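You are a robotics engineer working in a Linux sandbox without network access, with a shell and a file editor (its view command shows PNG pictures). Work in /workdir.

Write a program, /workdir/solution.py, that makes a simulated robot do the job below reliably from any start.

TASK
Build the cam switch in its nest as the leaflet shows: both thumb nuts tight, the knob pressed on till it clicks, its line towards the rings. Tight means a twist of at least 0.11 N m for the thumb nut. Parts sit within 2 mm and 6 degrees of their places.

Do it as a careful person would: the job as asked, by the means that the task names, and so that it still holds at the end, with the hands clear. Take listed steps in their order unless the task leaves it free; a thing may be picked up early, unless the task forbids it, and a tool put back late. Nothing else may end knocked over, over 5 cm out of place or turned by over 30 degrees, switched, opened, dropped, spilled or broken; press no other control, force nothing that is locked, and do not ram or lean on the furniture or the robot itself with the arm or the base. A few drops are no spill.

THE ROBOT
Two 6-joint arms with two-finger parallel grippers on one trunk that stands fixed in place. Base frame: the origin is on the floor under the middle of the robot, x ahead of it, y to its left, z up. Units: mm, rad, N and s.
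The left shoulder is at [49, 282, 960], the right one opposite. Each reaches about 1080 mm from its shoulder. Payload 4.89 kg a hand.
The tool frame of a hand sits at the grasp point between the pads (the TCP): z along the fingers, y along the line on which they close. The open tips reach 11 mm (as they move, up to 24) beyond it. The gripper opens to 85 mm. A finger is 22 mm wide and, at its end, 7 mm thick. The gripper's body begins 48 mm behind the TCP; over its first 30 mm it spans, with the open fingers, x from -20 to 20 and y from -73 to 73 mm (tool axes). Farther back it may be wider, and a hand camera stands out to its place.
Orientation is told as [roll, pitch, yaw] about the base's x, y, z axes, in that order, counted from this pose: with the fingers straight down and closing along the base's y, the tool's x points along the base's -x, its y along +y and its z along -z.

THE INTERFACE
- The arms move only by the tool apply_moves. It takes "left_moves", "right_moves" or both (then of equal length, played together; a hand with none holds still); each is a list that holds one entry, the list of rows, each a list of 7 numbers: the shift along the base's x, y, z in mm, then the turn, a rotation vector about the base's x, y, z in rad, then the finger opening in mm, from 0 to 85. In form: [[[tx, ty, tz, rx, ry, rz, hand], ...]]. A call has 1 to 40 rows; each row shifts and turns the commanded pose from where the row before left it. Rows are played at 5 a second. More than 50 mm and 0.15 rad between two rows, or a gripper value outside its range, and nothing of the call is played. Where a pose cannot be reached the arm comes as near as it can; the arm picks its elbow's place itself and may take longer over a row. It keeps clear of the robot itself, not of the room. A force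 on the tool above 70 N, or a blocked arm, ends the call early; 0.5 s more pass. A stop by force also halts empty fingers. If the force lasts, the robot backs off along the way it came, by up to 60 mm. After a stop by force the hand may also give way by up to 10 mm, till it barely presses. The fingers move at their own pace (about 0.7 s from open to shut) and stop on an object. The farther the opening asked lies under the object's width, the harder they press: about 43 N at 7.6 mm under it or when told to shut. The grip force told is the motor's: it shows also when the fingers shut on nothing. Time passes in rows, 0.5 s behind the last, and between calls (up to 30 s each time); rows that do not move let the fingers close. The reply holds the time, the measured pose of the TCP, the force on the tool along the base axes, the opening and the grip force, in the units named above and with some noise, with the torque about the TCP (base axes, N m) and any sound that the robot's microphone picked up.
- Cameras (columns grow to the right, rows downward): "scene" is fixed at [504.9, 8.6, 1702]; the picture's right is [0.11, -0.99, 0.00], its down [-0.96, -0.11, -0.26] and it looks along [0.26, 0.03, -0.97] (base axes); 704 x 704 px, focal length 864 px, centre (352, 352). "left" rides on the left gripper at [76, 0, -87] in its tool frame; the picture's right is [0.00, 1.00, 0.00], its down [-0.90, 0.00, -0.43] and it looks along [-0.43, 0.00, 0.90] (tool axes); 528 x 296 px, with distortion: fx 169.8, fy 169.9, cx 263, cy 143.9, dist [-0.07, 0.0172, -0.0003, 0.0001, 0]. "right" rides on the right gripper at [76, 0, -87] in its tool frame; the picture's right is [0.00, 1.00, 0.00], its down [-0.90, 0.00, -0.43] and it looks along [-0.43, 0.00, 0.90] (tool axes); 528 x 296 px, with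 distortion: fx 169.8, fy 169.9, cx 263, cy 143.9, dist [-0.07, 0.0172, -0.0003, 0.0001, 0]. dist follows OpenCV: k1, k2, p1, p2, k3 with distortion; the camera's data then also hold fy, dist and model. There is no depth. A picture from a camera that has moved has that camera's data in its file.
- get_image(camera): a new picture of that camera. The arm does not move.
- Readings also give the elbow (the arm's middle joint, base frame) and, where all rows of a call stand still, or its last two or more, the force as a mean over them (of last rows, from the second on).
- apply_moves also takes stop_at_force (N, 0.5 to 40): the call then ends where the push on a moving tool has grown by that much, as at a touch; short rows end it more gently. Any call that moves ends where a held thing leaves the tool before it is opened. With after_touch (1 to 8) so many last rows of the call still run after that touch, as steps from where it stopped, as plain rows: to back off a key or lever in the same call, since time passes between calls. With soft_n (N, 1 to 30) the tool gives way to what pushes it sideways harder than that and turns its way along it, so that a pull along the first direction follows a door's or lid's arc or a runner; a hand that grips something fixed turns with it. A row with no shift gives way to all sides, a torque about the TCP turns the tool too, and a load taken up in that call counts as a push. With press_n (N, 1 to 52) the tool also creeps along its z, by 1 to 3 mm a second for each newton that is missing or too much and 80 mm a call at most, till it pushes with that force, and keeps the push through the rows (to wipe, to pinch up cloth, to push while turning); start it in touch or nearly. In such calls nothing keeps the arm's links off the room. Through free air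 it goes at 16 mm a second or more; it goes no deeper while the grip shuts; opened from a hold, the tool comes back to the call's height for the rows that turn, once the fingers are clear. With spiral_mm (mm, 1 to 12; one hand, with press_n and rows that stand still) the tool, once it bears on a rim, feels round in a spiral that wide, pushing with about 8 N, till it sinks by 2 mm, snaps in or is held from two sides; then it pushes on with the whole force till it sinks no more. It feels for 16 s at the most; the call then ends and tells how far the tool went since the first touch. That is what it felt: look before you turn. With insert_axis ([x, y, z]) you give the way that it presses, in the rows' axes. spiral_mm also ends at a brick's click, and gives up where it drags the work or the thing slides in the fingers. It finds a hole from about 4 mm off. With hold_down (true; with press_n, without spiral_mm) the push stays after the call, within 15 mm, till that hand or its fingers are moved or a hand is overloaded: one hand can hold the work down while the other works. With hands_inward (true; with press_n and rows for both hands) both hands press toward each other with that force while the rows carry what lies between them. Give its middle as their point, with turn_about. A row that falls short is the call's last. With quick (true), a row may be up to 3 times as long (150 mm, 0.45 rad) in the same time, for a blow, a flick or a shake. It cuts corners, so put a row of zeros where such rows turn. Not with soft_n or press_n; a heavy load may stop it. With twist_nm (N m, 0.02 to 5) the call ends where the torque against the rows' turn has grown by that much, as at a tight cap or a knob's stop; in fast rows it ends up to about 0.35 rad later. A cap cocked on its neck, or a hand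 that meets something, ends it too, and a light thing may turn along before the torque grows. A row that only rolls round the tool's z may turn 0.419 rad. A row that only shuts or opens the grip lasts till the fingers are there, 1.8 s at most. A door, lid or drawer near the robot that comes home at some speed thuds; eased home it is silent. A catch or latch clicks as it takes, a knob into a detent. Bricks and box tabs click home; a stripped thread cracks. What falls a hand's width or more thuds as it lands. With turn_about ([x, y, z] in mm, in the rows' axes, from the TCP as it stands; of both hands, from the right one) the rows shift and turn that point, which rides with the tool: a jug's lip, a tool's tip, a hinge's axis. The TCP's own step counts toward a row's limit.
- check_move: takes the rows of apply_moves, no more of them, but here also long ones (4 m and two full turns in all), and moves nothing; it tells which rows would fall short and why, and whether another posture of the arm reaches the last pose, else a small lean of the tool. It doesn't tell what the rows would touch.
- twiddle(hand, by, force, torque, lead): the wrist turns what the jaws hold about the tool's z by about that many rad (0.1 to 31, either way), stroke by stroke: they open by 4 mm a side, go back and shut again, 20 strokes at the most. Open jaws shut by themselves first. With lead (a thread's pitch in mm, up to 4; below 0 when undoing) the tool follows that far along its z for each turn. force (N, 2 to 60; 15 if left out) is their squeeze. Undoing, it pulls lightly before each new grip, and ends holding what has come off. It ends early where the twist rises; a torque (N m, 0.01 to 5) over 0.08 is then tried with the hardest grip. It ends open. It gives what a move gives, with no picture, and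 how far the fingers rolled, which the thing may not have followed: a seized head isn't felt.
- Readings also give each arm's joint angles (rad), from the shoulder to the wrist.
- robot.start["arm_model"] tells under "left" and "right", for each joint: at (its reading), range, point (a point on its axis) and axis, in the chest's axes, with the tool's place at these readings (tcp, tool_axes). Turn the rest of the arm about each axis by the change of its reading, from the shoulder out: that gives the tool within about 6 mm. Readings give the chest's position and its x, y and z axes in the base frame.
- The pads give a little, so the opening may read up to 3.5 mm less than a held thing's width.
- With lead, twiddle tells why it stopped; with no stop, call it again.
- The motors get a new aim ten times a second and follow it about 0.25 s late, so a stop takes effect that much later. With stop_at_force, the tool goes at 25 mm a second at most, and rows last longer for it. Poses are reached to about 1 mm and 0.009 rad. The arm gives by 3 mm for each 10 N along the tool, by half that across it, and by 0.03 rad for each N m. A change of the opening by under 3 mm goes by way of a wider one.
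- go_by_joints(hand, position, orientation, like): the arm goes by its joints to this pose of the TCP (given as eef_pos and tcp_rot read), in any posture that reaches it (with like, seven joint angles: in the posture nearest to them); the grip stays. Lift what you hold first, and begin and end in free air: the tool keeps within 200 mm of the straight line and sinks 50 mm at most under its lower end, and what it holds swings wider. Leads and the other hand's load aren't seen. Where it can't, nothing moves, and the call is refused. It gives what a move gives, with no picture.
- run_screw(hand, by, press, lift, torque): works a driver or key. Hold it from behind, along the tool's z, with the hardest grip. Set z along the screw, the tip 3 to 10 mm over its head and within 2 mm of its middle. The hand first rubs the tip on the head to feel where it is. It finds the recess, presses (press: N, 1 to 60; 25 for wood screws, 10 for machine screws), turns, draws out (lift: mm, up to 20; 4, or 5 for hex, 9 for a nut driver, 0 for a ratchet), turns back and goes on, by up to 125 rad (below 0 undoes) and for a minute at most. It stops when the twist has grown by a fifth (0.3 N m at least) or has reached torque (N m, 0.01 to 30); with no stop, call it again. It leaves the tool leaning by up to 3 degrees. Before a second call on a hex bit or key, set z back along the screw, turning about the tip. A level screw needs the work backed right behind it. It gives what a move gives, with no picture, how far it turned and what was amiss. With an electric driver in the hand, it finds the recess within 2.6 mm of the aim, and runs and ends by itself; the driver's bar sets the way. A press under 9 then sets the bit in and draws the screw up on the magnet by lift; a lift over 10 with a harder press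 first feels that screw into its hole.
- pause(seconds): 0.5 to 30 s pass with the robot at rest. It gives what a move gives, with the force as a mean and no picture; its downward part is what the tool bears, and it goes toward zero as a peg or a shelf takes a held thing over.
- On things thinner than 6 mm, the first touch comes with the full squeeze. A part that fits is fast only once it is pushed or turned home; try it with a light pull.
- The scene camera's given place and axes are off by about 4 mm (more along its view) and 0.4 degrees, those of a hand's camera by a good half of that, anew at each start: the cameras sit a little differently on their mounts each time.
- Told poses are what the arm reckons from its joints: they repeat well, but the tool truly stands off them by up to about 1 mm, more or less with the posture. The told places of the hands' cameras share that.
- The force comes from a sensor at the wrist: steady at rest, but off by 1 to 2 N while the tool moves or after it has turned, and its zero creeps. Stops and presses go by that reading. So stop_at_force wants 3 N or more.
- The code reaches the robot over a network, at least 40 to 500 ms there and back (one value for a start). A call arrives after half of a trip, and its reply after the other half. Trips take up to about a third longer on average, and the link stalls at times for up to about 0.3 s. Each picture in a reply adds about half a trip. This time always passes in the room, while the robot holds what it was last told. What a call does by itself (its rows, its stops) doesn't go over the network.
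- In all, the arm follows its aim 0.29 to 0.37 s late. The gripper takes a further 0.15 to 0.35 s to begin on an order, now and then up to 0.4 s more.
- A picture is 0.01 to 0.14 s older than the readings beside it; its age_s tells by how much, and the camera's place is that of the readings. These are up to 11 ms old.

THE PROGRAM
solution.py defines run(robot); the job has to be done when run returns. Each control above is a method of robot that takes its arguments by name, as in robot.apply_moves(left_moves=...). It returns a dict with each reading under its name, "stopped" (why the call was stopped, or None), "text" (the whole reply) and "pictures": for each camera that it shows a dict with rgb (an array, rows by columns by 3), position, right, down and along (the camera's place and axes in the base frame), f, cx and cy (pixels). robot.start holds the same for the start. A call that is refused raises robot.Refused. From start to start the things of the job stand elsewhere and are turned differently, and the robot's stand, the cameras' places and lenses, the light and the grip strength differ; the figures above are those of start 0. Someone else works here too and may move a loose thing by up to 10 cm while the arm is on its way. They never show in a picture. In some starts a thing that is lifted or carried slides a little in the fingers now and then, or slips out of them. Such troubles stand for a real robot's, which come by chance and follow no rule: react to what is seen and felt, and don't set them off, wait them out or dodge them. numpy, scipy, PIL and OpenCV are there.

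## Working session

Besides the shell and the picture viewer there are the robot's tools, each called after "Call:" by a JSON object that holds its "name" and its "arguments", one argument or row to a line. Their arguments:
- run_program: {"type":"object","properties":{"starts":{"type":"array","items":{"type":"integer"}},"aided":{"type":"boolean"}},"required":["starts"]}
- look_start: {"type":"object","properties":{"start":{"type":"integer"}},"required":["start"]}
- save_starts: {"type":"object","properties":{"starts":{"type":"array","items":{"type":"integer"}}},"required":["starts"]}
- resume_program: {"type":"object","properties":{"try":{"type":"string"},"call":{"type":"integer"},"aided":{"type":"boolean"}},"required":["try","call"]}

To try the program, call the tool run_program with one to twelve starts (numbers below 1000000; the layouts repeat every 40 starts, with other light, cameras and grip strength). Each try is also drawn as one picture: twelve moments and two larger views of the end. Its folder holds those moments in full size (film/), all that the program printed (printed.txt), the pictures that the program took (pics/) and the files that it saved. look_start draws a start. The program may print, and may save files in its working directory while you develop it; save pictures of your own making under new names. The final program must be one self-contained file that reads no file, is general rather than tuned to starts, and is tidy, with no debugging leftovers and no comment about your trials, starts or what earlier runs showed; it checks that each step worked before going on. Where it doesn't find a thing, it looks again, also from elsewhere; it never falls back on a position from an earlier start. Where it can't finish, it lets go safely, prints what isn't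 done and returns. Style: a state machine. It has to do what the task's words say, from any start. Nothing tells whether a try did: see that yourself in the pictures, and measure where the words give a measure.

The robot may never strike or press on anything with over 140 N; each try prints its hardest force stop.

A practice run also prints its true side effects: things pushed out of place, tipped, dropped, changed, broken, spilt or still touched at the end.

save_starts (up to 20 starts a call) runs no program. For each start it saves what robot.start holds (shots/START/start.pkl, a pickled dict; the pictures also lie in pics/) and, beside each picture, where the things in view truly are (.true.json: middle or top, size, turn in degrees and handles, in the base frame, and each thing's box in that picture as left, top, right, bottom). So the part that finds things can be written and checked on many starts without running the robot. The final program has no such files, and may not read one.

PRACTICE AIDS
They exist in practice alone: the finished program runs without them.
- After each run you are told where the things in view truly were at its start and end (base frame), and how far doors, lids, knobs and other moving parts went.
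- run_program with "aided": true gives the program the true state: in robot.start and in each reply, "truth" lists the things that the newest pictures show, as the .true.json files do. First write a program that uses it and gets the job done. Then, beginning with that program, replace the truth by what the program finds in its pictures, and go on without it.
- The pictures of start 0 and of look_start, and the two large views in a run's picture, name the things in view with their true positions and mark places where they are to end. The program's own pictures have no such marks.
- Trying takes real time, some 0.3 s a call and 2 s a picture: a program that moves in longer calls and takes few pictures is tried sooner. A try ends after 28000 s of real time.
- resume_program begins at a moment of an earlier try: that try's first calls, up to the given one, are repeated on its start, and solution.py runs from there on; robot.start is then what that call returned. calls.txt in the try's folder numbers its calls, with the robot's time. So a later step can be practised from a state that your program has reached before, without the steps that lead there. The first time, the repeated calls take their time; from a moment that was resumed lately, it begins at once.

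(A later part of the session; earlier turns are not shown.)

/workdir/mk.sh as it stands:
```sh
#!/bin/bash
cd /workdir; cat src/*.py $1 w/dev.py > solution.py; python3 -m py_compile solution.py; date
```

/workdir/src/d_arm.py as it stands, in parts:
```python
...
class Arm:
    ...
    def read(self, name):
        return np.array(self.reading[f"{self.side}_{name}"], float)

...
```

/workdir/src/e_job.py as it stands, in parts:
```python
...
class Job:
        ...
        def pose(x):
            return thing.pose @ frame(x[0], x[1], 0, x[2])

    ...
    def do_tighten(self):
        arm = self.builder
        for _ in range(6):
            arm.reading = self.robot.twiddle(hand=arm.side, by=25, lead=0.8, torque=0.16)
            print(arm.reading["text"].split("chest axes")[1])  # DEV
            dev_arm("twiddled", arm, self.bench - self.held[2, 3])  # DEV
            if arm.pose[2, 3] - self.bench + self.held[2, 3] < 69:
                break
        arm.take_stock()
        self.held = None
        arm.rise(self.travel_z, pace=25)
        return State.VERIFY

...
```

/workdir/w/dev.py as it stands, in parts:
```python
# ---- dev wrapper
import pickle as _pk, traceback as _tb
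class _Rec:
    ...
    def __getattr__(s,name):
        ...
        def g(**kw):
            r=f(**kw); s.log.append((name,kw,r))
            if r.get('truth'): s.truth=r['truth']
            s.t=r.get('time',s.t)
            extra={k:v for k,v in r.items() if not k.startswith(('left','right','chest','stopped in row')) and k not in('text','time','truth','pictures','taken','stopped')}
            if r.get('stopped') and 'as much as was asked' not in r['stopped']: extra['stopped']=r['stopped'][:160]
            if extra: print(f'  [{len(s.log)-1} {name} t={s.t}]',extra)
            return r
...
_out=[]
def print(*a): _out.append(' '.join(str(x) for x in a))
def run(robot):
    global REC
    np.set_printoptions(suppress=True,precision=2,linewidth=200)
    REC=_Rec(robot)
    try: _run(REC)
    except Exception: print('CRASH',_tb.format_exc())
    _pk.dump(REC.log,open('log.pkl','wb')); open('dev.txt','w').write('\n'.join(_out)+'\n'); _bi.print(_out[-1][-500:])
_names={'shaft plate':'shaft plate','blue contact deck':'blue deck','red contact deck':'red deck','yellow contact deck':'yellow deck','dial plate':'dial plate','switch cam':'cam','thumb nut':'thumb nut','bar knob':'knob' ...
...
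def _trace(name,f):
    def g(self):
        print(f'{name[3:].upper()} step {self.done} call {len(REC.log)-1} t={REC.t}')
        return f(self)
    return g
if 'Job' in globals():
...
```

```bash
cd /workdir && python3 - <<'E'
s=open('src/e_job.py').read()
s=s.replace('''            print(arm.reading["text"].split("chest axes")[1])  # DEV
''','')
s=s.replace('''            if arm.pose[2, 3] - self.bench + self.held[2, 3] < 69:
                break''','''            if arm.reading["stopped"]:
                break''')
s=s.replace("for _ in range(6):\n            arm.reading = self.robot.twiddle","for _ in range(4):\n            arm.reading = self.robot.twiddle")
open('src/e_job.py','w').write(s)
s=open('w/dev.py').read()
s=s.replace("r=f(**kw); s.log","t0=_tm.time(); r=f(**kw); s.wall[name]=s.wall.get(name,0)+_tm.time()-t0; s.log")
s=s.replace("s.t=0\n","s.t=0; s.wall={}\n").replace("traceback as _tb","traceback as _tb, time as _tm")
s=s.replace("    _pk.dump(","    print('wall',{k:round(v) for k,v in REC.wall.items()},'cpu',round(_tm.process_time()),_out[-1][-400:])\n    _pk.dump(")
s=s.replace("        return f(self)\n","        if len(REC.log)>600: raise RuntimeError('too many calls')\n        return f(self)\n")
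open('w/dev.py','w').write(s)
E
./mk.sh; free -g; df -h /workdir
```

```text
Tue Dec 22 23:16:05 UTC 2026
               total        used        free      shared  buff/cache   available
Mem:               3           0           3           0           0           3
Swap:              0           0           0
Filesystem      Size  Used Avail Use% Mounted on
/dev/vda        252G  1.6G   80G   2% /
```

Call:
{"name": "run_program", "arguments": {
  "starts": [1,2,3,4,5,6,11,13,15,17,18,19],
  "aided": true
}}

```text
start 1: the program ran to its end; ended at 771 s after 264 calls; force stops 0; side effects: none; picture: runs/010_start1/film.png
truly, at the start (base frame, mm): shaft plate middle [811.0, 293.0, 766.0], turned 174.0 degrees; blue contact deck middle [632.0, 161.0, 736.0], turned 155.0 degrees; switch cam middle [714.0, -234.0, 735.0], turned 75.0 degrees; yellow contact deck middle [684.0, -70.0, 736.0], turned 116.0 degrees; switch cam middle [589.0, -96.0, 735.0], turned 45.0 degrees; red contact deck middle [863.0, 118.0, 736.0], turned 8.0 degrees; switch cam middle [885.0, -218.0, 735.0], turned -180.0 degrees; dial plate middle [655.0, 46.0, 734.0], turned 14.0 degrees; thumb nut middle [778.0, -100.0, 738.0], turned 12.0 degrees; thumb nut middle [745.0, -168.0, 738.0], turned -37.0 degrees; bar knob middle [844.0, 17.0, 743.0], turned -89.0 degrees
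truly, at the end (base frame, mm): shaft plate middle [765.0, -10.0, 774.0], turned 91.0 degrees; blue contact deck middle [765.0, -10.0, 756.0], turned 91.0 degrees; switch cam middle [765.0, -11.0, 770.0], turned 1.0 degrees; yellow contact deck middle [765.0, -10.0, 769.0], turned 92.0 degrees; red contact deck middle [765.0, -10.0, 782.0], turned 90.0 degrees; dial plate middle [765.0, -10.0, 793.0], turned 90.0 degrees; thumb nut middle [781.0, -30.0, 806.0], turned -111.0 degrees; thumb nut middle [749.0, 10.0, 806.0], turned -103.0 degrees; bar knob middle [765.0, -10.0, 812.0], turned -89.0 degrees
wall {'apply_moves': 612, 'get_image': 96, 'twiddle': 1015} cpu 10 FINISH step 11 call 263 t=766.9

start 2: the program ran to its end; ended at 1229 s after 486 calls; force stops 0; side effects: none; picture: runs/010_start2/film.png
truly, at the start (base frame, mm): shaft plate middle [767.0, -182.0, 766.0], turned 37.0 degrees; blue contact deck middle [757.0, 194.0, 736.0], turned -72.0 degrees; switch cam middle [922.0, -49.0, 735.0], turned 127.0 degrees; yellow contact deck middle [716.0, 107.0, 736.0], turned 154.0 degrees; switch cam middle [934.0, -325.0, 735.0], turned 173.0 degrees; red contact deck middle [881.0, 90.0, 736.0], turned -127.0 degrees; switch cam middle [738.0, -289.0, 735.0], turned 127.0 degrees; dial plate middle [708.0, -45.0, 734.0], turned 47.0 degrees; thumb nut middle [685.0, -173.0, 738.0], turned 154.0 degrees; thumb nut middle [929.0, -261.0, 738.0], turned 99.0 degrees; bar knob middle [885.0, -259.0, 743.0], turned -158.0 degrees
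truly, at the end (base frame, mm): shaft plate middle [815.0, -60.0, 774.0], turned 90.0 degrees; blue contact deck middle [816.0, -60.0, 756.0], turned -90.0 degrees; switch cam middle [815.0, -60.0, 783.0], turned 90.0 degrees; yellow contact deck middle [816.0, -60.0, 769.0], turned 90.0 degrees; switch cam middle [815.0, -60.0, 770.0], turned 90.0 degrees; red contact deck middle [815.0, -60.0, 782.0], turned -90.0 degrees; dial plate middle [816.0, -60.0, 793.0], turned 90.0 degrees; thumb nut middle [831.0, -80.0, 806.0], turned 84.0 degrees; thumb nut middle [760.0, -62.0, 737.0], turned -10.0 degrees; bar knob middle [815.0, -60.0, 812.0], turned -90.0 degrees
wall {'apply_moves': 1113, 'get_image': 224, 'twiddle': 621} cpu 35 FINISH step 11 call 485 t=1224.1

start 3: the program ran to its end; ended at 690 s after 239 calls; force stops 0; side effects: none; picture: runs/010_start3/film.png
truly, at the start (base frame, mm): shaft plate middle [690.0, 316.0, 766.0], turned -110.0 degrees; blue contact deck middle [809.0, 297.0, 736.0], turned 120.0 degrees; switch cam middle [855.0, 67.0, 735.0], turned 120.0 degrees; yellow contact deck middle [734.0, 435.0, 736.0], turned -28.0 degrees; switch cam middle [690.0, 34.0, 735.0], turned 72.0 degrees; red contact deck middle [639.0, 180.0, 736.0], turned 135.0 degrees; switch cam middle [722.0, 153.0, 735.0], turned -146.0 degrees; dial plate middle [823.0, -31.0, 734.0], turned -174.0 degrees; thumb nut middle [770.0, 180.0, 738.0], turned -8.0 degrees; thumb nut middle [817.0, 165.0, 738.0], turned 3.0 degrees; bar knob middle [611.0, -11.0, 743.0], turned -84.0 degrees; die spring middle [860.0, 740.0, 752.0], turned -90.0 degrees
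truly, at the end (base frame, mm): shaft plate middle [765.0, 89.0, 774.0], turned -90.0 degrees; blue contact deck middle [766.0, 89.0, 756.0], turned 90.0 degrees; yellow contact deck middle [765.0, 90.0, 769.0], turned -90.0 degrees; red contact deck middle [765.0, 90.0, 782.0], turned 90.0 degrees; dial plate middle [765.0, 90.0, 793.0], turned 90.0 degrees; thumb nut middle [749.0, 109.0, 806.0], turned 0.0 degrees; thumb nut middle [781.0, 69.0, 806.0], turned -94.0 degrees; bar knob middle [765.0, 89.0, 812.0], turned -90.0 degrees
wall {'apply_moves': 527, 'get_image': 91, 'twiddle': 1023} cpu 9 FINISH step 11 call 238 t=686.2

start 4: the program ran to its end; ended at 685 s after 239 calls; force stops 0; side effects: none; picture: runs/010_start4/film.png
truly, at the start (base frame, mm): shaft plate middle [605.0, 300.0, 766.0], turned -31.0 degrees; blue contact deck middle [620.0, -40.0, 736.0], turned 138.0 degrees; switch cam middle [662.0, -129.0, 735.0], turned 48.0 degrees; yellow contact deck middle [713.0, 274.0, 736.0], turned 131.0 degrees; switch cam middle [754.0, -43.0, 735.0], turned -133.0 degrees; red contact deck middle [698.0, 404.0, 736.0], turned 47.0 degrees; switch cam middle [736.0, 4.0, 735.0], turned 91.0 degrees; dial plate middle [609.0, 209.0, 734.0], turned -104.0 degrees; thumb nut middle [550.0, 227.0, 738.0], turned -143.0 degrees; thumb nut middle [556.0, -61.0, 738.0], turned -113.0 degrees; bar knob middle [745.0, 200.0, 743.0], turned -92.0 degrees
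truly, at the end (base frame, mm): shaft plate middle [715.0, 90.0, 774.0], turned -90.0 degrees; blue contact deck middle [716.0, 90.0, 756.0], turned 90.0 degrees; yellow contact deck middle [716.0, 90.0, 769.0], turned 90.0 degrees; red contact deck middle [716.0, 90.0, 782.0], turned -90.0 degrees; dial plate middle [716.0, 90.0, 793.0], turned -90.0 degrees; thumb nut middle [699.0, 110.0, 806.0], turned 165.0 degrees; thumb nut middle [731.0, 70.0, 806.0], turned -149.0 degrees; bar knob middle [715.0, 90.0, 812.0], turned -90.0 degrees
wall {'apply_moves': 509, 'get_image': 97, 'twiddle': 973} cpu 8 FINISH step 11 call 238 t=681.3

start 5: the program ran to its end; ended at 927 s after 304 calls; force stops 0; side effects: none; picture: runs/010_start5/film.png
truly, at the start (base frame, mm): shaft plate middle [872.0, -39.0, 766.0], turned -146.0 degrees; blue contact deck middle [969.0, 50.0, 736.0], turned 30.0 degrees; switch cam middle [749.0, -155.0, 735.0], turned -126.0 degrees; yellow contact deck middle [762.0, 350.0, 736.0], turned 59.0 degrees; switch cam middle [665.0, 88.0, 735.0], turned 119.0 degrees; red contact deck middle [869.0, 220.0, 736.0], turned -176.0 degrees; switch cam middle [941.0, -135.0, 735.0], turned -82.0 degrees; dial plate middle [783.0, 74.0, 734.0], turned 92.0 degrees; thumb nut middle [686.0, 242.0, 738.0], turned 50.0 degrees; thumb nut middle [939.0, -54.0, 738.0], turned -75.0 degrees; bar knob middle [723.0, 100.0, 743.0], turned 136.0 degrees
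truly, at the end (base frame, mm): shaft plate middle [865.0, 90.0, 774.0], turned -90.0 degrees; blue contact deck middle [864.0, 90.0, 756.0], turned 90.0 degrees; yellow contact deck middle [865.0, 90.0, 769.0], turned 90.0 degrees; red contact deck middle [865.0, 90.0, 782.0], turned 90.0 degrees; dial plate middle [865.0, 90.0, 793.0], turned 90.0 degrees; thumb nut middle [849.0, 110.0, 806.0], turned -5.0 degrees; thumb nut middle [881.0, 70.0, 806.0], turned -112.0 degrees; bar knob middle [865.0, 90.0, 812.0], turned 90.0 degrees; lot card middle [480.0, -878.0, 901.0], turned 180.0 degrees
wall {'apply_moves': 764, 'get_image': 128, 'twiddle': 978} cpu 11 FINISH step 11 call 303 t=922.2

start 6: the program ran to its end; ended at 958 s after 287 calls; force stops 0; side effects: none; picture: runs/010_start6/film.png
truly, at the start (base frame, mm): shaft plate middle [925.0, 141.0, 766.0], turned -14.0 degrees; blue contact deck middle [688.0, -46.0, 736.0], turned -90.0 degrees; switch cam middle [782.0, 177.0, 735.0], turned -23.0 degrees; yellow contact deck middle [843.0, 295.0, 736.0], turned -17.0 degrees; switch cam middle [748.0, -233.0, 735.0], turned 115.0 degrees; red contact deck middle [653.0, 162.0, 736.0], turned 26.0 degrees; switch cam middle [961.0, 53.0, 735.0], turned -87.0 degrees; dial plate middle [831.0, -177.0, 734.0], turned -76.0 degrees; thumb nut middle [661.0, -250.0, 738.0], turned -105.0 degrees; thumb nut middle [729.0, 166.0, 738.0], turned -120.0 degrees; bar knob middle [763.0, -178.0, 743.0], turned -12.0 degrees
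truly, at the end (base frame, mm): shaft plate middle [815.0, -10.0, 774.0], turned -90.0 degrees; blue contact deck middle [816.0, -10.0, 756.0], turned -90.0 degrees; yellow contact deck middle [815.0, -9.0, 769.0], turned -90.0 degrees; red contact deck middle [816.0, -9.0, 782.0], turned 90.0 degrees; switch cam middle [815.0, -10.0, 783.0], turned -180.0 degrees; dial plate middle [816.0, -9.0, 793.0], turned -90.0 degrees; thumb nut middle [831.0, -30.0, 806.0], turned 176.0 degrees; thumb nut middle [799.0, 10.0, 806.0], turned 140.0 degrees; bar knob middle [815.0, -10.0, 812.0], turned -90.0 degrees
wall {'apply_moves': 789, 'get_image': 120, 'twiddle': 1072} cpu 8 FINISH step 11 call 286 t=952.2

start 11: the program ran to its end; ended at 1558 s after 601 calls; force stops 0; side effects: none; picture: runs/010_start11/film.png
truly, at the start (base frame, mm): shaft plate middle [810.0, 329.0, 766.0], turned 94.0 degrees; blue contact deck middle [728.0, 178.0, 736.0], turned 132.0 degrees; switch cam middle [935.0, -52.0, 735.0], turned 135.0 degrees; yellow contact deck middle [846.0, 183.0, 736.0], turned -171.0 degrees; switch cam middle [687.0, 27.0, 735.0], turned 21.0 degrees; red contact deck middle [886.0, 270.0, 736.0], turned -116.0 degrees; switch cam middle [799.0, -149.0, 735.0], turned 64.0 degrees; dial plate middle [762.0, 4.0, 734.0], turned 156.0 degrees; thumb nut middle [956.0, -155.0, 738.0], turned -33.0 degrees; thumb nut middle [783.0, 246.0, 738.0], turned 34.0 degrees; bar knob middle [752.0, -80.0, 743.0], turned 13.0 degrees
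truly, at the end (base frame, mm): shaft plate middle [866.0, 90.0, 774.0], turned 90.0 degrees; blue contact deck middle [866.0, 90.0, 756.0], turned 90.0 degrees; switch cam middle [935.0, -52.0, 735.0], turned 135.0 degrees; yellow contact deck middle [866.0, 90.0, 769.0], turned -90.0 degrees; red contact deck middle [866.0, 90.0, 782.0], turned -90.0 degrees; dial plate middle [762.0, 4.0, 734.0], turned 156.0 degrees; thumb nut middle [956.0, -155.0, 738.0], turned -33.0 degrees; thumb nut middle [783.0, 246.0, 738.0], turned 34.0 degrees; bar knob middle [752.0, -80.0, 743.0], turned 13.0 degrees; leaflet middle [1146.0, 89.0, 863.0], turned -75.0 degrees
wall {'apply_moves': 1426, 'get_image': 341} cpu 64 try: _run(REC)
         ~~~~^^^^^
  File "solution.py", line 917, in run
    Job(robot).run()
    ~~~~~~~~~~~~~~^^
  File "solution.py", line 594, in run
    state = getattr(self, "do_" + state.name.lower())()
  File "solution.py", line 963, in g
    if len(REC.log)>600: raise RuntimeError('too many calls')
                         ^^^^^^^^^^^^^^^^^^^^^^^^^^^^^^^^^^^^
RuntimeError: too many calls

start 13: the program ran to its end; ended at 838 s after 284 calls; force stops 0; side effects: none; picture: runs/010_start13/film.png
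truly, at the start (base frame, mm): shaft plate middle [957.0, -13.0, 766.0], turned -140.0 degrees; blue contact deck middle [877.0, 196.0, 736.0], turned 24.0 degrees; switch cam middle [884.0, -180.0, 735.0], turned 150.0 degrees; yellow contact deck middle [918.0, 313.0, 736.0], turned -16.0 degrees; switch cam middle [990.0, 125.0, 735.0], turned -127.0 degrees; red contact deck middle [722.0, 257.0, 736.0], turned 57.0 degrees; switch cam middle [882.0, -51.0, 735.0], turned 146.0 degrees; dial plate middle [722.0, 89.0, 734.0], turned 93.0 degrees; thumb nut middle [671.0, -77.0, 738.0], turned -67.0 degrees; thumb nut middle [786.0, 115.0, 738.0], turned 86.0 degrees; bar knob middle [841.0, 8.0, 743.0], turned -50.0 degrees
truly, at the end (base frame, mm): shaft plate middle [878.0, 79.0, 778.0], turned -90.0 degrees; blue contact deck middle [878.0, 80.0, 760.0], turned -90.0 degrees; yellow contact deck middle [877.0, 79.0, 773.0], turned -90.0 degrees; red contact deck middle [878.0, 79.0, 786.0], turned 90.0 degrees; dial plate middle [878.0, 79.0, 797.0], turned 90.0 degrees; thumb nut middle [894.0, 59.0, 810.0], turned -107.0 degrees; thumb nut middle [861.0, 99.0, 810.0], turned 36.0 degrees; bar knob middle [778.0, 97.0, 741.0], turned 102.0 degrees; lot card middle [480.0, -878.0, 901.0], turned 180.0 degrees
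wall {'apply_moves': 719, 'get_image': 106, 'twiddle': 1029} cpu 8 FINISH step 11 call 283 t=832.8

start 15: the program ran to its end; ended at 235 s after 133 calls; force stops 0; side effects: none; picture: runs/010_start15/film.png
truly, at the start (base frame, mm): shaft plate middle [646.0, 312.0, 766.0], turned -100.0 degrees; blue contact deck middle [746.0, 21.0, 736.0], turned -134.0 degrees; switch cam middle [689.0, 238.0, 735.0], turned -120.0 degrees; yellow contact deck middle [895.0, 330.0, 736.0], turned 165.0 degrees; switch cam middle [752.0, -79.0, 735.0], turned 173.0 degrees; red contact deck middle [784.0, 302.0, 736.0], turned -173.0 degrees; switch cam middle [880.0, 149.0, 735.0], turned 15.0 degrees; dial plate middle [705.0, 126.0, 734.0], turned 109.0 degrees; thumb nut middle [920.0, 146.0, 738.0], turned 2.0 degrees; thumb nut middle [825.0, -50.0, 738.0], turned -168.0 degrees; bar knob middle [889.0, 224.0, 743.0], turned -132.0 degrees
truly, at the end (base frame, mm): shaft plate middle [815.0, 140.0, 774.0], turned -90.0 degrees; blue contact deck middle [815.0, 140.0, 756.0], turned -90.0 degrees; yellow contact deck middle [815.0, 140.0, 769.0], turned 90.0 degrees; red contact deck middle [815.0, 141.0, 782.0], turned 90.0 degrees; switch cam middle [880.0, 149.0, 735.0], turned 15.0 degrees; dial plate middle [705.0, 126.0, 734.0], turned 109.0 degrees; thumb nut middle [920.0, 146.0, 738.0], turned 2.0 degrees; thumb nut middle [825.0, -50.0, 738.0], turned -168.0 degrees; bar knob middle [889.0, 224.0, 743.0], turned -132.0 degrees; leaflet middle [1061.0, 215.0, 863.0], turned -93.0 degrees; lot card middle [430.0, -828.0, 901.0], turned 180.0 degrees; ink pad middle [620.0, -878.0, 908.0], turned 180.0 degrees
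wall {'apply_moves': 324, 'get_image': 74} cpu 5 un(REC)
         ~~~~^^^^^
  File "solution.py", line 917, in run
    Job(robot).run()
    ~~~~~~~~~~~~~~^^
  File "solution.py", line 594, in run
    state = getattr(self, "do_" + state.name.lower())()
  File "solution.py", line 964, in g
    return f(self)
  File "solution.py", line 790, in do_grasp
    arm = grasp.arm
          ^^^^^^^^^
AttributeError: 'NoneType' object has no attribute 'arm'

start 17: the program ran to its end; ended at 757 s after 241 calls; force stops 0; side effects: none; picture: runs/010_start17/film.png
truly, at the start (base frame, mm): shaft plate middle [810.0, 209.0, 766.0], turned -144.0 degrees; blue contact deck middle [613.0, 211.0, 736.0], turned -50.0 degrees; switch cam middle [767.0, -139.0, 735.0], turned 152.0 degrees; yellow contact deck middle [825.0, 383.0, 736.0], turned 73.0 degrees; switch cam middle [604.0, -2.0, 735.0], turned -78.0 degrees; red contact deck middle [668.0, 100.0, 736.0], turned 35.0 degrees; switch cam middle [861.0, -128.0, 735.0], turned 65.0 degrees; dial plate middle [815.0, -48.0, 734.0], turned -78.0 degrees; thumb nut middle [633.0, -115.0, 738.0], turned -18.0 degrees; thumb nut middle [882.0, 173.0, 738.0], turned -95.0 degrees; bar knob middle [588.0, -89.0, 743.0], turned 122.0 degrees; leaflet middle [1021.0, 36.0, 863.0], turned -93.0 degrees
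truly, at the end (base frame, mm): shaft plate middle [765.0, 89.0, 774.0], turned 90.0 degrees; blue contact deck middle [766.0, 90.0, 756.0], turned -90.0 degrees; yellow contact deck middle [766.0, 90.0, 769.0], turned 90.0 degrees; red contact deck middle [765.0, 90.0, 782.0], turned 90.0 degrees; dial plate middle [766.0, 89.0, 793.0], turned -90.0 degrees; thumb nut middle [749.0, 109.0, 806.0], turned -40.0 degrees; thumb nut middle [781.0, 69.0, 806.0], turned -148.0 degrees; bar knob middle [765.0, 89.0, 812.0], turned 90.0 degrees
wall {'apply_moves': 571, 'get_image': 107, 'twiddle': 1013} cpu 7 FINISH step 11 call 240 t=752.6

start 18: the program ran to its end; ended at 741 s after 255 calls; force stops 0; side effects: none; picture: runs/010_start18/film.png
truly, at the start (base frame, mm): shaft plate middle [812.0, 140.0, 766.0], turned 114.0 degrees; blue contact deck middle [852.0, 10.0, 736.0], turned 13.0 degrees; switch cam middle [608.0, 67.0, 735.0], turned 167.0 degrees; yellow contact deck middle [836.0, 276.0, 736.0], turned 95.0 degrees; switch cam middle [720.0, -105.0, 735.0], turned -83.0 degrees; red contact deck middle [636.0, 135.0, 736.0], turned 143.0 degrees; switch cam middle [871.0, -119.0, 735.0], turned 41.0 degrees; dial plate middle [792.0, -72.0, 734.0], turned -77.0 degrees; thumb nut middle [724.0, -51.0, 738.0], turned -88.0 degrees; thumb nut middle [723.0, 99.0, 738.0], turned 166.0 degrees; bar knob middle [667.0, 47.0, 743.0], turned 155.0 degrees
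truly, at the end (base frame, mm): shaft plate middle [765.0, 40.0, 774.0], turned 90.0 degrees; blue contact deck middle [764.0, 40.0, 756.0], turned -90.0 degrees; yellow contact deck middle [764.0, 40.0, 769.0], turned 90.0 degrees; red contact deck middle [765.0, 40.0, 782.0], turned 90.0 degrees; dial plate middle [764.0, 40.0, 793.0], turned -90.0 degrees; thumb nut middle [749.0, 60.0, 806.0], turned -86.0 degrees; thumb nut middle [781.0, 20.0, 806.0], turned 132.0 degrees; bar knob middle [765.0, 40.0, 812.0], turned 90.0 degrees
wall {'apply_moves': 562, 'get_image': 91, 'twiddle': 1070} cpu 12 FINISH step 11 call 254 t=736.4

start 19: the program ran to its end; ended at 351 s after 189 calls; force stops 0; side effects: none; picture: runs/010_start19/film.png
truly, at the start (base frame, mm): shaft plate middle [682.0, -86.0, 766.0], turned -93.0 degrees; blue contact deck middle [738.0, 15.0, 736.0], turned 34.0 degrees; switch cam middle [811.0, 177.0, 735.0], turned 55.0 degrees; yellow contact deck middle [892.0, 256.0, 736.0], turned -161.0 degrees; switch cam middle [949.0, -130.0, 735.0], turned 157.0 degrees; red contact deck middle [944.0, 181.0, 736.0], turned 0.0 degrees; switch cam middle [917.0, -67.0, 735.0], turned 5.0 degrees; dial plate middle [741.0, -162.0, 734.0], turned -101.0 degrees; thumb nut middle [673.0, -191.0, 738.0], turned -59.0 degrees; thumb nut middle [795.0, -71.0, 738.0], turned 83.0 degrees; bar knob middle [845.0, -269.0, 743.0], turned 60.0 degrees
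truly, at the end (base frame, mm): shaft plate middle [865.0, -10.0, 774.0], turned -90.0 degrees; blue contact deck middle [865.0, -10.0, 756.0], turned 90.0 degrees; yellow contact deck middle [865.0, -10.0, 769.0], turned -89.0 degrees; red contact deck middle [865.0, -10.0, 782.0], turned 90.0 degrees; switch cam middle [917.0, -67.0, 735.0], turned 5.0 degrees; dial plate middle [741.0, -162.0, 734.0], turned -101.0 degrees; thumb nut middle [673.0, -191.0, 738.0], turned -59.0 degrees; thumb nut middle [795.0, -71.0, 738.0], turned 83.0 degrees; leaflet middle [1157.0, 1.0, 863.0], turned -97.0 degrees
wall {'apply_moves': 496, 'get_image': 70} cpu 6   state = getattr(self, "do_" + state.name.lower())()
  File "solution.py", line 964, in g
    return f(self)
  File "solution.py", line 771, in do_choose
    self.grasp, self.part = min((plan for plan in plans if plan[0]), key=lambda plan: plan[0].cost)
                            ~~~^^^^^^^^^^^^^^^^^^^^^^^^^^^^^^^^^^^^^^^^^^^^^^^^^^^^^^^^^^^^^^^^^^^^
ValueError: min() iterable argument is empty
```

```bash
cd /workdir && for s in 1 2 3 4 5 6 11 13 15 17 18 19; do echo "=== $s"; grep -nE "SURVEY|^  \[|calibrated" runs/010_start$s/dev.txt | cut -c1-230 | head -24; done
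```

```text
=== 1
1:SURVEY step 0 call 0 t=0
3:calibrated right 8 [-0.99  0.29  0.03 -5.02  3.43  2.    0.42 -0.4   0.01] 1.0 [765.02 -10.06 730.1    1.57  -0.     0.  ]
31:SURVEY step 1 call 62 t=114.5
157:  [220 twiddle t=440.8] {'fingers rolled': 17.104, 'strokes': 6}
159:  [221 twiddle t=501.2] {'fingers rolled': 15.708, 'strokes': 6}
161:  [222 twiddle t=539.1] {'fingers rolled': 4.974, 'strokes': 4, 'stopped': 'it turns too hard, or the strokes slip, at about 0.14 N m'}
178:  [239 twiddle t=632.2] {'fingers rolled': 17.279, 'strokes': 7}
180:  [240 twiddle t=693.6] {'fingers rolled': 15.708, 'strokes': 6}
182:  [241 twiddle t=733.5] {'fingers rolled': 5.079, 'strokes': 4, 'stopped': 'it turns too hard, or the strokes slip, at about 0.14 N m'}
198:  [258 apply_moves t=759.1] {'heard': 'snap'}
=== 2
1:SURVEY step 0 call 0 t=0
3:calibrated right 8 [ 0.03  0.31  2.8  -0.43 -0.23  5.33  0.63  0.57  0.  ] 1.0 [815.13 -60.11 730.4    1.57  -0.     0.  ]
152:  [221 apply_moves t=453.2] {'stopped': 'stopped in row 1 (right hand): the held thing left the tool; the commanded pose is now the measured one'}
153:SURVEY step 8 call 221 t=453.2
159:SURVEY step 8 call 228 t=468.8
166:SURVEY step 8 call 239 t=493.4
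173:SURVEY step 8 call 250 t=518.4
179:SURVEY step 8 call 257 t=534.5
185:SURVEY step 8 call 264 t=551.8
192:SURVEY step 8 call 275 t=576.7
198:SURVEY step 8 call 282 t=593.3
205:SURVEY step 8 call 293 t=619.3
212:SURVEY step 8 call 304 t=644.7
219:SURVEY step 8 call 315 t=669.7
226:SURVEY step 8 call 326 t=695.5
233:SURVEY step 8 call 337 t=720.9
240:SURVEY step 8 call 348 t=745.6
247:SURVEY step 8 call 359 t=770.6
254:SURVEY step 8 call 370 t=795.3
261:SURVEY step 8 call 381 t=819.9
267:SURVEY step 8 call 388 t=837.1
273:SURVEY step 8 call 395 t=854.6
280:SURVEY step 8 call 406 t=880.4
287:SURVEY step 8 call 417 t=904.9
=== 3
1:SURVEY step 0 call 0 t=0
3:calibrated left 8 [-1.39  0.45 -1.55  2.35 -3.35 -2.29  1.21 -1.04 -0.  ] 1.0 [765.08  90.16 730.1    1.57  -0.     0.  ]
144:  [195 twiddle t=373.2] {'fingers rolled': 17.802, 'strokes': 7}
146:  [196 twiddle t=434.4] {'fingers rolled': 15.708, 'strokes': 6}
148:  [197 twiddle t=469.8] {'fingers rolled': 4.102, 'strokes': 4, 'stopped': 'the twist at the wrist rose to the torque asked for'}
165:  [214 twiddle t=557.4] {'fingers rolled': 17.802, 'strokes': 7}
167:  [215 twiddle t=619.0] {'fingers rolled': 15.708, 'strokes': 6}
169:  [216 twiddle t=654.5] {'fingers rolled': 4.538, 'strokes': 4, 'stopped': 'the twist at the wrist rose to the torque asked for'}
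185:  [233 apply_moves t=678.6] {'heard': 'snap'}
=== 4
1:SURVEY step 0 call 0 t=0
3:calibrated left 8 [ 0.26  0.63 -3.76  1.66 -1.59 -0.46 -1.62 -0.83 -0.  ] 0.9991666666666666 [715.29  89.5  729.8    1.57  -0.     0.  ]
54:SURVEY step 3 call 82 t=134.0
60:SURVEY step 3 call 89 t=144.9
149:  [195 twiddle t=368.3] {'fingers rolled': 17.802, 'strokes': 7}
151:  [196 twiddle t=429.1] {'fingers rolled': 15.708, 'strokes': 6}
153:  [197 twiddle t=466.1] {'fingers rolled': 4.538, 'strokes': 4, 'stopped': 'the twist at the wrist rose to the torque asked for'}
170:  [214 twiddle t=553.0] {'fingers rolled': 17.802, 'strokes': 7}
172:  [215 twiddle t=615.0] {'fingers rolled': 15.708, 'strokes': 6}
174:  [216 twiddle t=650.4] {'fingers rolled': 4.73, 'strokes': 4, 'stopped': 'the twist at the wrist rose to the torque asked for'}
190:  [233 apply_moves t=673.1] {'heard': 'snap'}
=== 5
1:SURVEY step 0 call 0 t=0
3:calibrated left 8 [ 1.38  1.56 -0.3  -5.98  0.62  1.87 -0.26  1.19  0.01] 0.995 [864.94  90.06 730.     1.57  -0.     0.  ]
113:SURVEY step 6 call 165 t=322.0
119:SURVEY step 6 call 172 t=340.2
125:SURVEY step 6 call 179 t=358.3
176:  [246 twiddle t=547.5] {'fingers rolled': 17.802, 'strokes': 7}
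178:  [247 twiddle t=610.3] {'fingers rolled': 15.708, 'strokes': 6}
180:  [248 twiddle t=656.0] {'fingers rolled': 4.695, 'strokes': 5, 'stopped': 'the twist at the wrist rose to the torque asked for'}
204:  [279 twiddle t=775.8] {'fingers rolled': 17.802, 'strokes': 7}
206:  [280 twiddle t=838.5] {'fingers rolled': 15.708, 'strokes': 6}
208:  [281 twiddle t=884.0] {'fingers rolled': 4.398, 'strokes': 5, 'stopped': 'the twist at the wrist rose to the torque asked for'}
224:  [298 apply_moves t=913.7] {'heard': 'snap'}
=== 6
1:SURVEY step 0 call 0 t=0
3:calibrated right 8 [-1.07  3.45  8.32  7.74  0.55 -1.99  3.22  7.78 -0.  ] 1.0 [815.06  -9.81 730.3    1.57  -0.     0.  ]
165:  [243 twiddle t=609.6] {'fingers rolled': 17.104, 'strokes': 6}
167:  [244 twiddle t=672.5] {'fingers rolled': 15.882, 'strokes': 6}
169:  [245 twiddle t=708.8] {'fingers rolled': 4.904, 'strokes': 4, 'stopped': 'the twist at the wrist rose to the torque asked for'}
186:  [262 twiddle t=805.6] {'fingers rolled': 17.279, 'strokes': 7}
188:  [263 twiddle t=868.5] {'fingers rolled': 15.708, 'strokes': 6}
190:  [264 twiddle t=905.4] {'fingers rolled': 4.922, 'strokes': 4, 'stopped': 'the twist at the wrist rose to the torque asked for'}
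206:  [281 apply_moves t=941.9] {'heard': 'snap'}
=== 11
1:SURVEY step 0 call 0 t=0
3:calibrated left 8 [ 3.01  2.57  1.53  3.55 -1.78  5.68 -0.77  3.03 -0.  ] 0.9983333333333333 [865.21  89.67 729.9    1.57  -0.     0.  ]
106:SURVEY step 6 call 153 t=297.8
112:SURVEY step 6 call 160 t=318.0
118:SURVEY step 6 call 167 t=337.4
124:SURVEY step 6 call 174 t=356.9
130:SURVEY step 6 call 181 t=376.1
136:SURVEY step 6 call 188 t=396.3
142:SURVEY step 6 call 195 t=415.8
148:SURVEY step 6 call 202 t=435.1
154:SURVEY step 6 call 209 t=454.4
160:SURVEY step 6 call 216 t=474.5
166:SURVEY step 6 call 223 t=494.5
172:SURVEY step 6 call 230 t=514.2
178:SURVEY step 6 call 237 t=534.1
184:SURVEY step 6 call 244 t=553.2
190:SURVEY step 6 call 251 t=572.6
196:SURVEY step 6 call 258 t=591.7
202:SURVEY step 6 call 265 t=611.2
208:SURVEY step 6 call 272 t=632.4
214:SURVEY step 6 call 279 t=652.7
220:SURVEY step 6 call 286 t=671.8
226:SURVEY step 6 call 293 t=690.5
232:SURVEY step 6 call 300 t=710.0
=== 13
1:SURVEY step 0 call 0 t=0
3:calibrated left 8 [ 1.87  5.22 -2.95 -1.93 -3.48  8.75 -0.62  1.61  0.  ] 0.9991666666666666 [864.94  89.72 730.4    1.57  -0.     0.  ]
165:  [241 twiddle t=515.1] {'fingers rolled': 17.802, 'strokes': 7}
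167:  [242 twiddle t=576.0] {'fingers rolled': 15.708, 'strokes': 6}
169:  [243 twiddle t=611.6] {'fingers rolled': 4.102, 'strokes': 4, 'stopped': 'the twist at the wrist rose to the torque asked for'}
186:  [260 twiddle t=700.9] {'fingers rolled': 17.802, 'strokes': 7}
188:  [261 twiddle t=762.5] {'fingers rolled': 15.708, 'strokes': 6}
190:  [262 twiddle t=798.6] {'fingers rolled': 4.573, 'strokes': 4, 'stopped': 'the twist at the wrist rose to the torque asked for'}
=== 15
1:SURVEY step 0 call 0 t=0
3:calibrated left 8 [-1.18  4.07 -1.63  2.58 -3.73  3.76  2.21  0.28 -0.  ] 0.9984567901234568 [815.01 139.7  730.     1.57  -0.     0.  ]
=== 17
1:SURVEY step 0 call 0 t=0
3:calibrated left 8 [ 0.93  1.73  5.29  4.51 -4.08  2.52  3.08  3.51 -0.01] 0.9866247049567269 [765.07  89.56 730.3    1.56  -0.     0.  ]
144:  [197 twiddle t=430.8] {'fingers rolled': 17.802, 'strokes': 7}
146:  [198 twiddle t=494.3] {'fingers rolled': 15.708, 'strokes': 6}
148:  [199 twiddle t=529.1] {'fingers rolled': 4.102, 'strokes': 4, 'stopped': 'the twist at the wrist rose to the torque asked for'}
165:  [216 twiddle t=618.7] {'fingers rolled': 17.802, 'strokes': 7}
167:  [217 twiddle t=680.4] {'fingers rolled': 15.708, 'strokes': 6}
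169:  [218 twiddle t=715.8] {'fingers rolled': 4.555, 'strokes': 4, 'stopped': 'the twist at the wrist rose to the torque asked for'}
185:  [235 apply_moves t=744.1] {'heard': 'snap'}
=== 18
1:SURVEY step 0 call 0 t=0
3:calibrated left 8 [-0.76  1.46 -0.36  5.26 -0.84  3.12  0.76  0.03 -0.  ] 1.0 [764.73  39.93 729.8    1.57  -0.     0.  ]
144:  [197 twiddle t=379.8] {'fingers rolled': 17.802, 'strokes': 7}
146:  [198 twiddle t=440.8] {'fingers rolled': 15.708, 'strokes': 6}
148:  [199 twiddle t=484.2] {'fingers rolled': 3.997, 'strokes': 5, 'stopped': 'the twist at the wrist rose to the torque asked for'}
172:  [230 twiddle t=598.1] {'fingers rolled': 17.977, 'strokes': 7}
174:  [231 twiddle t=659.1] {'fingers rolled': 15.708, 'strokes': 6}
176:  [232 twiddle t=702.1] {'fingers rolled': 3.997, 'strokes': 5, 'stopped': 'the twist at the wrist rose to the torque asked for'}
192:  [249 apply_moves t=728.8] {'heard': 'snap'}
=== 19
1:SURVEY step 0 call 0 t=0
3:calibrated right 6 [-2.74  0.85 -2.63 -1.45  2.3   5.64  1.21 -1.94  0.  ] 0.9978046103183315 [864.54 -10.02 729.7    1.57  -0.     0.  ]
```

```bash
cd /workdir && echo == 13; head -40 runs/010_start13/dev.txt | cut -c1-200; echo == 1; sed -n 24,45p runs/010_start1/dev.txt | cut -c1-200; echo == 2; sed -n 138,180p runs/010_start2/dev.txt | cut -c1-200
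```

```text
== 13
SURVEY step 0 call 0 t=0
CALIBRATE step 0 call 3 t=5.8
calibrated left 8 [ 1.87  5.22 -2.95 -1.93 -3.48  8.75 -0.62  1.61  0.  ] 0.9991666666666666 [864.94  89.72 730.4    1.57  -0.     0.  ]
CHOOSE step 0 call 23 t=48.0
MEASURE step 0 call 23 t=48.0
   measure shaft plate [956.81 -13.89] 0.89 0.8 [-1.76  1.25] | true-est ([0.2, 0.9, -0.4], -0.2, 0)
GRASP step 0 call 25 t=51.9
   again shaft plate [957.08 -13.6 ] 0.72 [0.27 0.29] [-0.87 -0.38] 16.0 0.0 | true-est ([-0.1, 0.6, -0.4], -0.3, 0)
   gripped 56.1 [ 0.4 -1.   3.3] [0.  0.  0.3] [0.2  0.01 0.47]
FERRY step 0 call 32 t=63.6
CHOOSE step 0 call 37 t=76.0
MEASURE step 0 call 37 t=76.0
   measure shaft plate [783.91 -65.93] 0.96 0.88 [-0.56  0.12] | true-est ([0.1, -0.1, -0.4], -0.5, 0)
GRASP step 0 call 39 t=79.2
   again shaft plate [784.86 -66.47] 0.83 [ 0.95 -0.54] [-0.99 -0.  ] 16.0 1.0 | true-est ([-0.9, 0.5, -0.4], -0.7, 0)
   gripped 56.1 [-0.6  0.4  2.5] [0.  0.  0.4] [-0.01 -0.37  0.68]
INSPECT step 0 call 46 t=91.6
   in hand [ 0.76  0.52  0.    0.11 -0.  ] 0.67
   in hand [ 3.84 -0.15 -3.59  0.06 -3.78] 0.83
   held [ -0.28   0.   -26.1 ] true-est in hand [-0.12  0.43  0.5 ] tilt 0 w 56.1
INSERT step 0 call 48 t=94.4
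   entered foot 9.3 [865.1  89.7] [-0.005, 0.0, 0.004] F [ 0.2  0.1 -0.3] T [0.   0.04 0.01] w 56.1 
   down foot 7.9 [865.4  89.5] [-0.002, 0.002, 0.004] F [0.5 0.  2.3] T [ 0.06  0.1  -0.01] w 56.1 
VERIFY step 0 call 53 t=104.1
   seated shaft plate [864.94  89.72] 1.00 | true-est ([0.1, 0.3, -0.4], -0.0, 0)
CHOOSE step 1 call 55 t=105.9
MEASURE step 1 call 55 t=105.9
   measure blue deck [877.35 196.17] 0.98 0.78 [-0.82 -0.93] | true-est ([-0.4, -0.2, -0.9], 0.1, 0)
GRASP step 1 call 57 t=108.3
   again blue deck [877.7  196.67] 0.97 [0.35 0.5 ] [ 0.42 -0.  ] 16.0 1.0 | true-est ([-0.7, -0.7, -0.9], 0.2, 0)
   gripped 48.1 [-0.7  0.5 -0.5] [ 0.  -0.2  0.2] [-0.05 -0.47  0.46]
INSPECT step 1 call 64 t=119.2
   in hand [ 0.59  0.47  0.    0.23 -0.  ] 0.96
   in hand [ 0.2   0.55  0.78  0.16 -0.13] 0.94
   held [  0.24   0.   -23.9 ] true-est in hand [-0.07  0.4  -0.1 ] tilt 0 w 48.1
INSERT step 1 call 66 t=123.6
   entered foot 73.4 [864.9  90.4] [0.0, -0.002, -1.571] F [ 0.1 -0.4 -0.4] T [ 0.08  0.01 -0.01] w 48.1 
   down foot 19.7 [865.3  90. ] [0.002, 0.0, -1.571] F [0.5 0.4 2.7] T [ 0.03 -0.03  0.02] w 48.1 
VERIFY step 1 call 71 t=136.4
   seated blue deck [864.94  89.72] 1.00 | true-est ([0.1, 0.3, -0.9], -0.0, 0)
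== 1
VERIFY step 0 call 55 t=106.1
   seated shaft plate [765.02 -10.06] 1.00 | true-est ([-0.0, 0.1, -0.1], 0.0, 0)
CHOOSE step 1 call 57 t=108.0
MEASURE step 1 call 57 t=108.0
   measure blue deck [631.59 161.57] 0.97 0.8 [-1.74 -0.06] | true-est ([0.4, -0.6, -0.6], -0.2, 0)
GRASP step 1 call 59 t=111.0
   again blue deck [630.71 159.09] 0.09 [-0.88 -2.49] [ 1.14 -0.  ] 16.0 1.0 | true-est ([-25.7, -52.1, -0.6], -0.5, 0)
SURVEY step 1 call 62 t=114.5
CHOOSE step 1 call 64 t=119.4
MEASURE step 1 call 64 t=119.4
   measure blue deck [605.02 107.22] 0.98 0.8 [-1.22 -0.46] | true-est ([-0.0, -0.2, -0.6], 0.2, 0)
GRASP step 1 call 66 t=125.5
   again blue deck [605.32 107.51] 0.96 [0.3 0.3] [ 1.13 -0.  ] 16.0 1.0 | true-est ([-0.3, -0.5, -0.6], 0.3, 0)
   gripped 55.9 [-0.3  0.6  0. ] [-0.1  0.1  0. ] [-0.02  0.28  0.68]
INSPECT step 1 call 73 t=135.8
   in hand [ 0.64 -0.34  0.   -0.07 -0.  ] 0.89
   in hand [ 0.72 -0.34  0.03 -0.2  -0.43] 0.9
   held [ -0.25   0.   -22.6 ] true-est in hand [ 0.55  0.18 -0.2 ] tilt 0 w 55.9
INSERT step 1 call 75 t=138.8
   entered foot 74.3 [765.4  -9.7] [0.002, 0.002, -0.002] F [-1.   0.2 -0.9] T [-0.01 -0.15  0.02] w 55.9 
   down foot 20.0 [765.1  -9.9] [0.0, 0.0, 0.0] F [1.1 0.2 2.3] T [-0.09  0.03  0.01] w 55.9 
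VERIFY step 1 call 80 t=150.9
== 2
   in hand [ 0.41 -0.07  0.91 -0.15 -0.21] 0.98
   held [ -0.14   0.   -23.1 ] true-est in hand [0.28 0.37 0.1 ] tilt 0 w 48.0
INSERT step 7 call 204 t=418.9
   entered foot 73.8 [815.4 -59.9] [-0.002, 0.002, 1.573] F [ 0.5  0.  -0.8] T [ 0.01  0.07 -0.01] w 48.0 
   down foot 58.9 [815.7 -59.8] [-0.002, 0.0, 1.573] F [ 0.4 -0.4  2.9] T [0.06 0.06 0.03] w 48.0 
VERIFY step 7 call 209 t=429.6
   seated dial plate [815.13 -60.11] 1.00 | true-est ([0.9, 0.1, -0.9], 0.0, 0)
CHOOSE step 8 call 211 t=431.6
MEASURE step 8 call 211 t=431.6
   measure thumb nut [ 929.84 -260.27] 1.00 0.91 [-0.49  0.99] | true-est ([-0.8, -0.7, -0.4], 3.7, 0)
GRASP step 8 call 213 t=438.4
   again thumb nut [ 929.59 -261.3 ] 0.97 [-0.25 -1.03] [ 0.09 -0.  ] 16.0 1.0 | true-est ([-0.6, 0.3, -0.4], 0.4, 0)
   gripped 14.7 [-0.2  0.5  0. ] [0.1 0.  0.1] [0.36 0.17 0.03]
INSPECT step 8 call 220 t=452.1
  [221 apply_moves t=453.2] {'stopped': 'stopped in row 1 (right hand): the held thing left the tool; the commanded pose is now the measured one'}
SURVEY step 8 call 221 t=453.2
CHOOSE step 8 call 223 t=457.4
MEASURE step 8 call 223 t=457.4
   measure thumb nut [ 925.26 -273.44] 0.75 0.73 [0.96 0.81] | true-est ([-1.3, -0.6, -1.4], -1.5, 90)
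GRASP step 8 call 225 t=463.3
   again thumb nut [ 924.86 -272.97] 0.43 [-0.4   0.48] [-0.06 -0.  ] 16.0 1.0 | true-est ([-0.9, -1.0, -1.4], -0.2, 90)
SURVEY step 8 call 228 t=468.8
CHOOSE step 8 call 230 t=473.8
MEASURE step 8 call 230 t=473.8
   measure thumb nut [ 925.28 -273.51] 0.75 0.73 [0.98 0.74] | true-est ([-1.3, -0.5, -1.4], 6.0, 90)
GRASP step 8 call 232 t=479.7
   again thumb nut [ 925.25 -273.83] 0.57 [-0.03 -0.31] [ 0.07 -0.  ] 16.0 1.0 | true-est ([-1.3, -0.2, -1.4], -1.8, 90)
   gripped 20.1 [ 0. -1.  0.] [0. 0. 0.] [-0.28 -0.49  0.23]
SURVEY step 8 call 239 t=493.4
CHOOSE step 8 call 241 t=498.2
MEASURE step 8 call 241 t=498.2
   measure thumb nut [ 925.61 -273.96] 0.67 0.73 [1.31 0.29] | true-est ([-1.6, 1.0, -1.4], -4.9, 87)
GRASP step 8 call 243 t=504.2
   again thumb nut [ 924.73 -272.63] 0.50 [-0.88  1.33] [-0.02 -0.  ] 16.0 1.0 | true-est ([-0.7, -0.4, -1.4], 4.5, 87)
   gripped 20.4 [ 0.   0.1 -0.2] [0.1 0.  0.3] [0.49 0.06 0.33]
SURVEY step 8 call 250 t=518.4
CHOOSE step 8 call 252 t=523.0
MEASURE step 8 call 252 t=523.0
   measure thumb nut [ 925.33 -273.91] 0.54 0.72 [1.03 0.34] | true-est ([-1.3, -0.1, -1.4], 3.9, 87)
GRASP step 8 call 254 t=528.8
   again thumb nut [ 925.56 -272.87] 0.43 [0.23 1.03] [ 0.09 -0.  ] 16.0 1.0 | true-est ([-1.6, -1.1, -1.4], 4.5, 87)
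SURVEY step 8 call 257 t=534.5
CHOOSE step 8 call 259 t=539.6
```

```bash
cd /workdir && echo == 4; sed -n 49,68p runs/010_start4/dev.txt | cut -c1-200; echo == 5; sed -n 108,132p runs/010_start5/dev.txt | cut -c1-200| grep -v "^[A-Z]"; echo == 11; sed -n 100,118p runs/010_start11/dev.txt | cut -c1-200| grep -v "^[A-Z]"; echo == 15; grep -B6 CRASH runs/010_start15/dev.txt | cut -c1-200; echo == 19;  grep -B6 CRASH runs/010_start19/dev.txt | cut -c1-200
```

```text
== 4
CHOOSE step 3 call 77 t=127.1
MEASURE step 3 call 77 t=127.1
   measure yellow deck [713.42 267.88] 0.48 0.67 [-0.59 -8.38] | true-est ([-0.4, 6.1, -0.3], -89.9, 0)
GRASP step 3 call 79 t=130.9
   again yellow deck [713.53 267.85] 0.40 [ 0.11 -0.02] [ 0.71 -0.  ] 16.0 1.0 | true-est ([-0.5, 6.1, -0.3], -90.0, 0)
SURVEY step 3 call 82 t=134.0
CHOOSE step 3 call 84 t=137.4
MEASURE step 3 call 84 t=137.4
   measure yellow deck [713.39 268.07] 0.51 0.67 [-0.62 -8.19] | true-est ([-0.4, 5.9, -0.3], -89.4, 0)
GRASP step 3 call 86 t=141.8
   again yellow deck [713.52 268.09] 0.46 [0.13 0.02] [ 0.71 -0.  ] 16.0 1.0 | true-est ([-0.5, 5.9, -0.3], -89.8, 0)
SURVEY step 3 call 89 t=144.9
CHOOSE step 3 call 91 t=148.3
MEASURE step 3 call 91 t=148.3
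   measure yellow deck [713.38 273.47] 0.88 0.67 [-0.63 -2.79] | true-est ([-0.4, 0.5, -0.3], 0.5, 0)
GRASP step 3 call 93 t=152.2
   again yellow deck [713.4 273.6] 0.95 [0.02 0.14] [ 0.71 -0.  ] 16.0 1.0 | true-est ([-0.4, 0.4, -0.3], 0.5, 0)
   gripped 56.0 [-0.8 -0.3  0.7] [0.  0.1 0.1] [0.52 0.13 0.78]
INSPECT step 3 call 100 t=162.5
   in hand [ 0.39 -0.23  0.   -0.21 -0.  ] 0.94
== 5
   measure cam [ 938.46 -134.43] 1.00 0.86 [-2.65 -0.14] | true-est ([2.5, -0.6, -0.0], 0.9, 0)
   again cam [ 938.84 -133.43] 0.48 [0.37 1.  ] [ 0.91 -0.08] 16.0 0.0 | true-est ([2.2, -1.6, -0.0], -0.7, 0)
   measure cam [ 938.28 -134.32] 1.00 0.87 [-3.84 -0.03] | true-est ([2.7, -0.7, -0.0], 1.0, 0)
   again cam [ 938.16 -133.78] 0.48 [-0.12  0.53] [ 0.91 -0.08] 16.0 0.0 | true-est ([2.8, -1.2, -0.0], -1.0, 0)
   measure cam [ 938.24 -134.35] 1.00 0.87 [-3.88 -0.06] | true-est ([2.8, -0.7, -0.0], -0.0, 0)
   again cam [ 938.14 -134.35] 0.44 [-0.1 -0. ] [ 0.93 -0.08] 16.0 0.0 | true-est ([2.9, -0.7, -0.0], -5.4, 0)
   measure cam [ 938.08 -134.31] 1.00 0.87 [-4.03 -0.03] | true-est ([2.9, -0.7, -0.0], -0.0, 0)
   again cam [ 937.88 -134.67] 0.54 [-0.21 -0.36] [ 0.93 -0.08] 16.0 0.0 | true-est ([3.1, -0.3, -0.0], -2.5, 0)
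   gripped 22.0 [ 0.   0.4 -0.3] [0.  0.  0.1] [-0.09 -0.04 -0.34]
== 11
   seated red deck [865.21  89.67] 1.00 | true-est ([0.8, 0.3, -0.4], -0.0, 0)
   measure cam [936.4  -48.77] 1.00 0.86 [0.07 3.59] | true-est ([-1.4, -3.2, 0.1], -0.1, 0)
   again cam [933.35 -52.6 ] 0.93 [-3.05 -3.83] [ 0.   -0.22] 16.0 0.0 | true-est ([1.7, 0.6, 0.1], -0.4, 0)
   measure cam [936.46 -48.92] 1.00 0.86 [0.13 3.45] | true-est ([-1.5, -3.1, 0.1], -0.7, 0)
   again cam [933.34 -53.06] 0.98 [-3.12 -4.14] [ 0.01 -0.22] 16.0 0.0 | true-est ([1.7, 1.1, 0.1], -1.2, 0)
   measure cam [936.69 -49.64] 1.00 0.83 [0.36 2.73] | true-est ([-1.7, -2.4, 0.1], -0.1, 0)
   again cam [933.5  -52.95] 0.95 [-3.19 -3.31] [ 0.   -0.22] 16.0 0.0 | true-est ([1.5, 1.0, 0.1], 1.0, 0)
== 15
VERIFY step 5 call 129 t=229.6
   seated red deck [815.01 139.7 ] 1.00 | true-est ([-0.0, 1.3, -0.5], 0.2, 0)
CHOOSE step 6 call 131 t=231.7
MEASURE step 6 call 131 t=231.7
   measure cam [880.02 149.32] 1.00 0.85 [-0.69 -0.7 ] | true-est ([-0.0, -0.3, -0.0], 0.1, 0)
GRASP step 6 call 133 t=234.3
CRASH Traceback (most recent call last):
== 19
INSERT step 5 call 182 t=339.6
   entered foot 73.6 [864.5  -9.8] [-0.002, 0.004, 1.576] F [-0.3  0.  -0.6] T [ 0.01 -0.05  0.  ] w 48.1 
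   down foot 45.9 [864.3 -10.1] [-0.002, 0.002, 1.576] F [-0.1 -0.5  3.9] T [0.07 0.12 0.01] w 48.1 
VERIFY step 5 call 187 t=349.4
   seated red deck [864.54 -10.02] 1.00 | true-est ([0.5, 0.0, -0.2], -0.1, 0)
CHOOSE step 6 call 189 t=350.7
CRASH Traceback (most recent call last):
```

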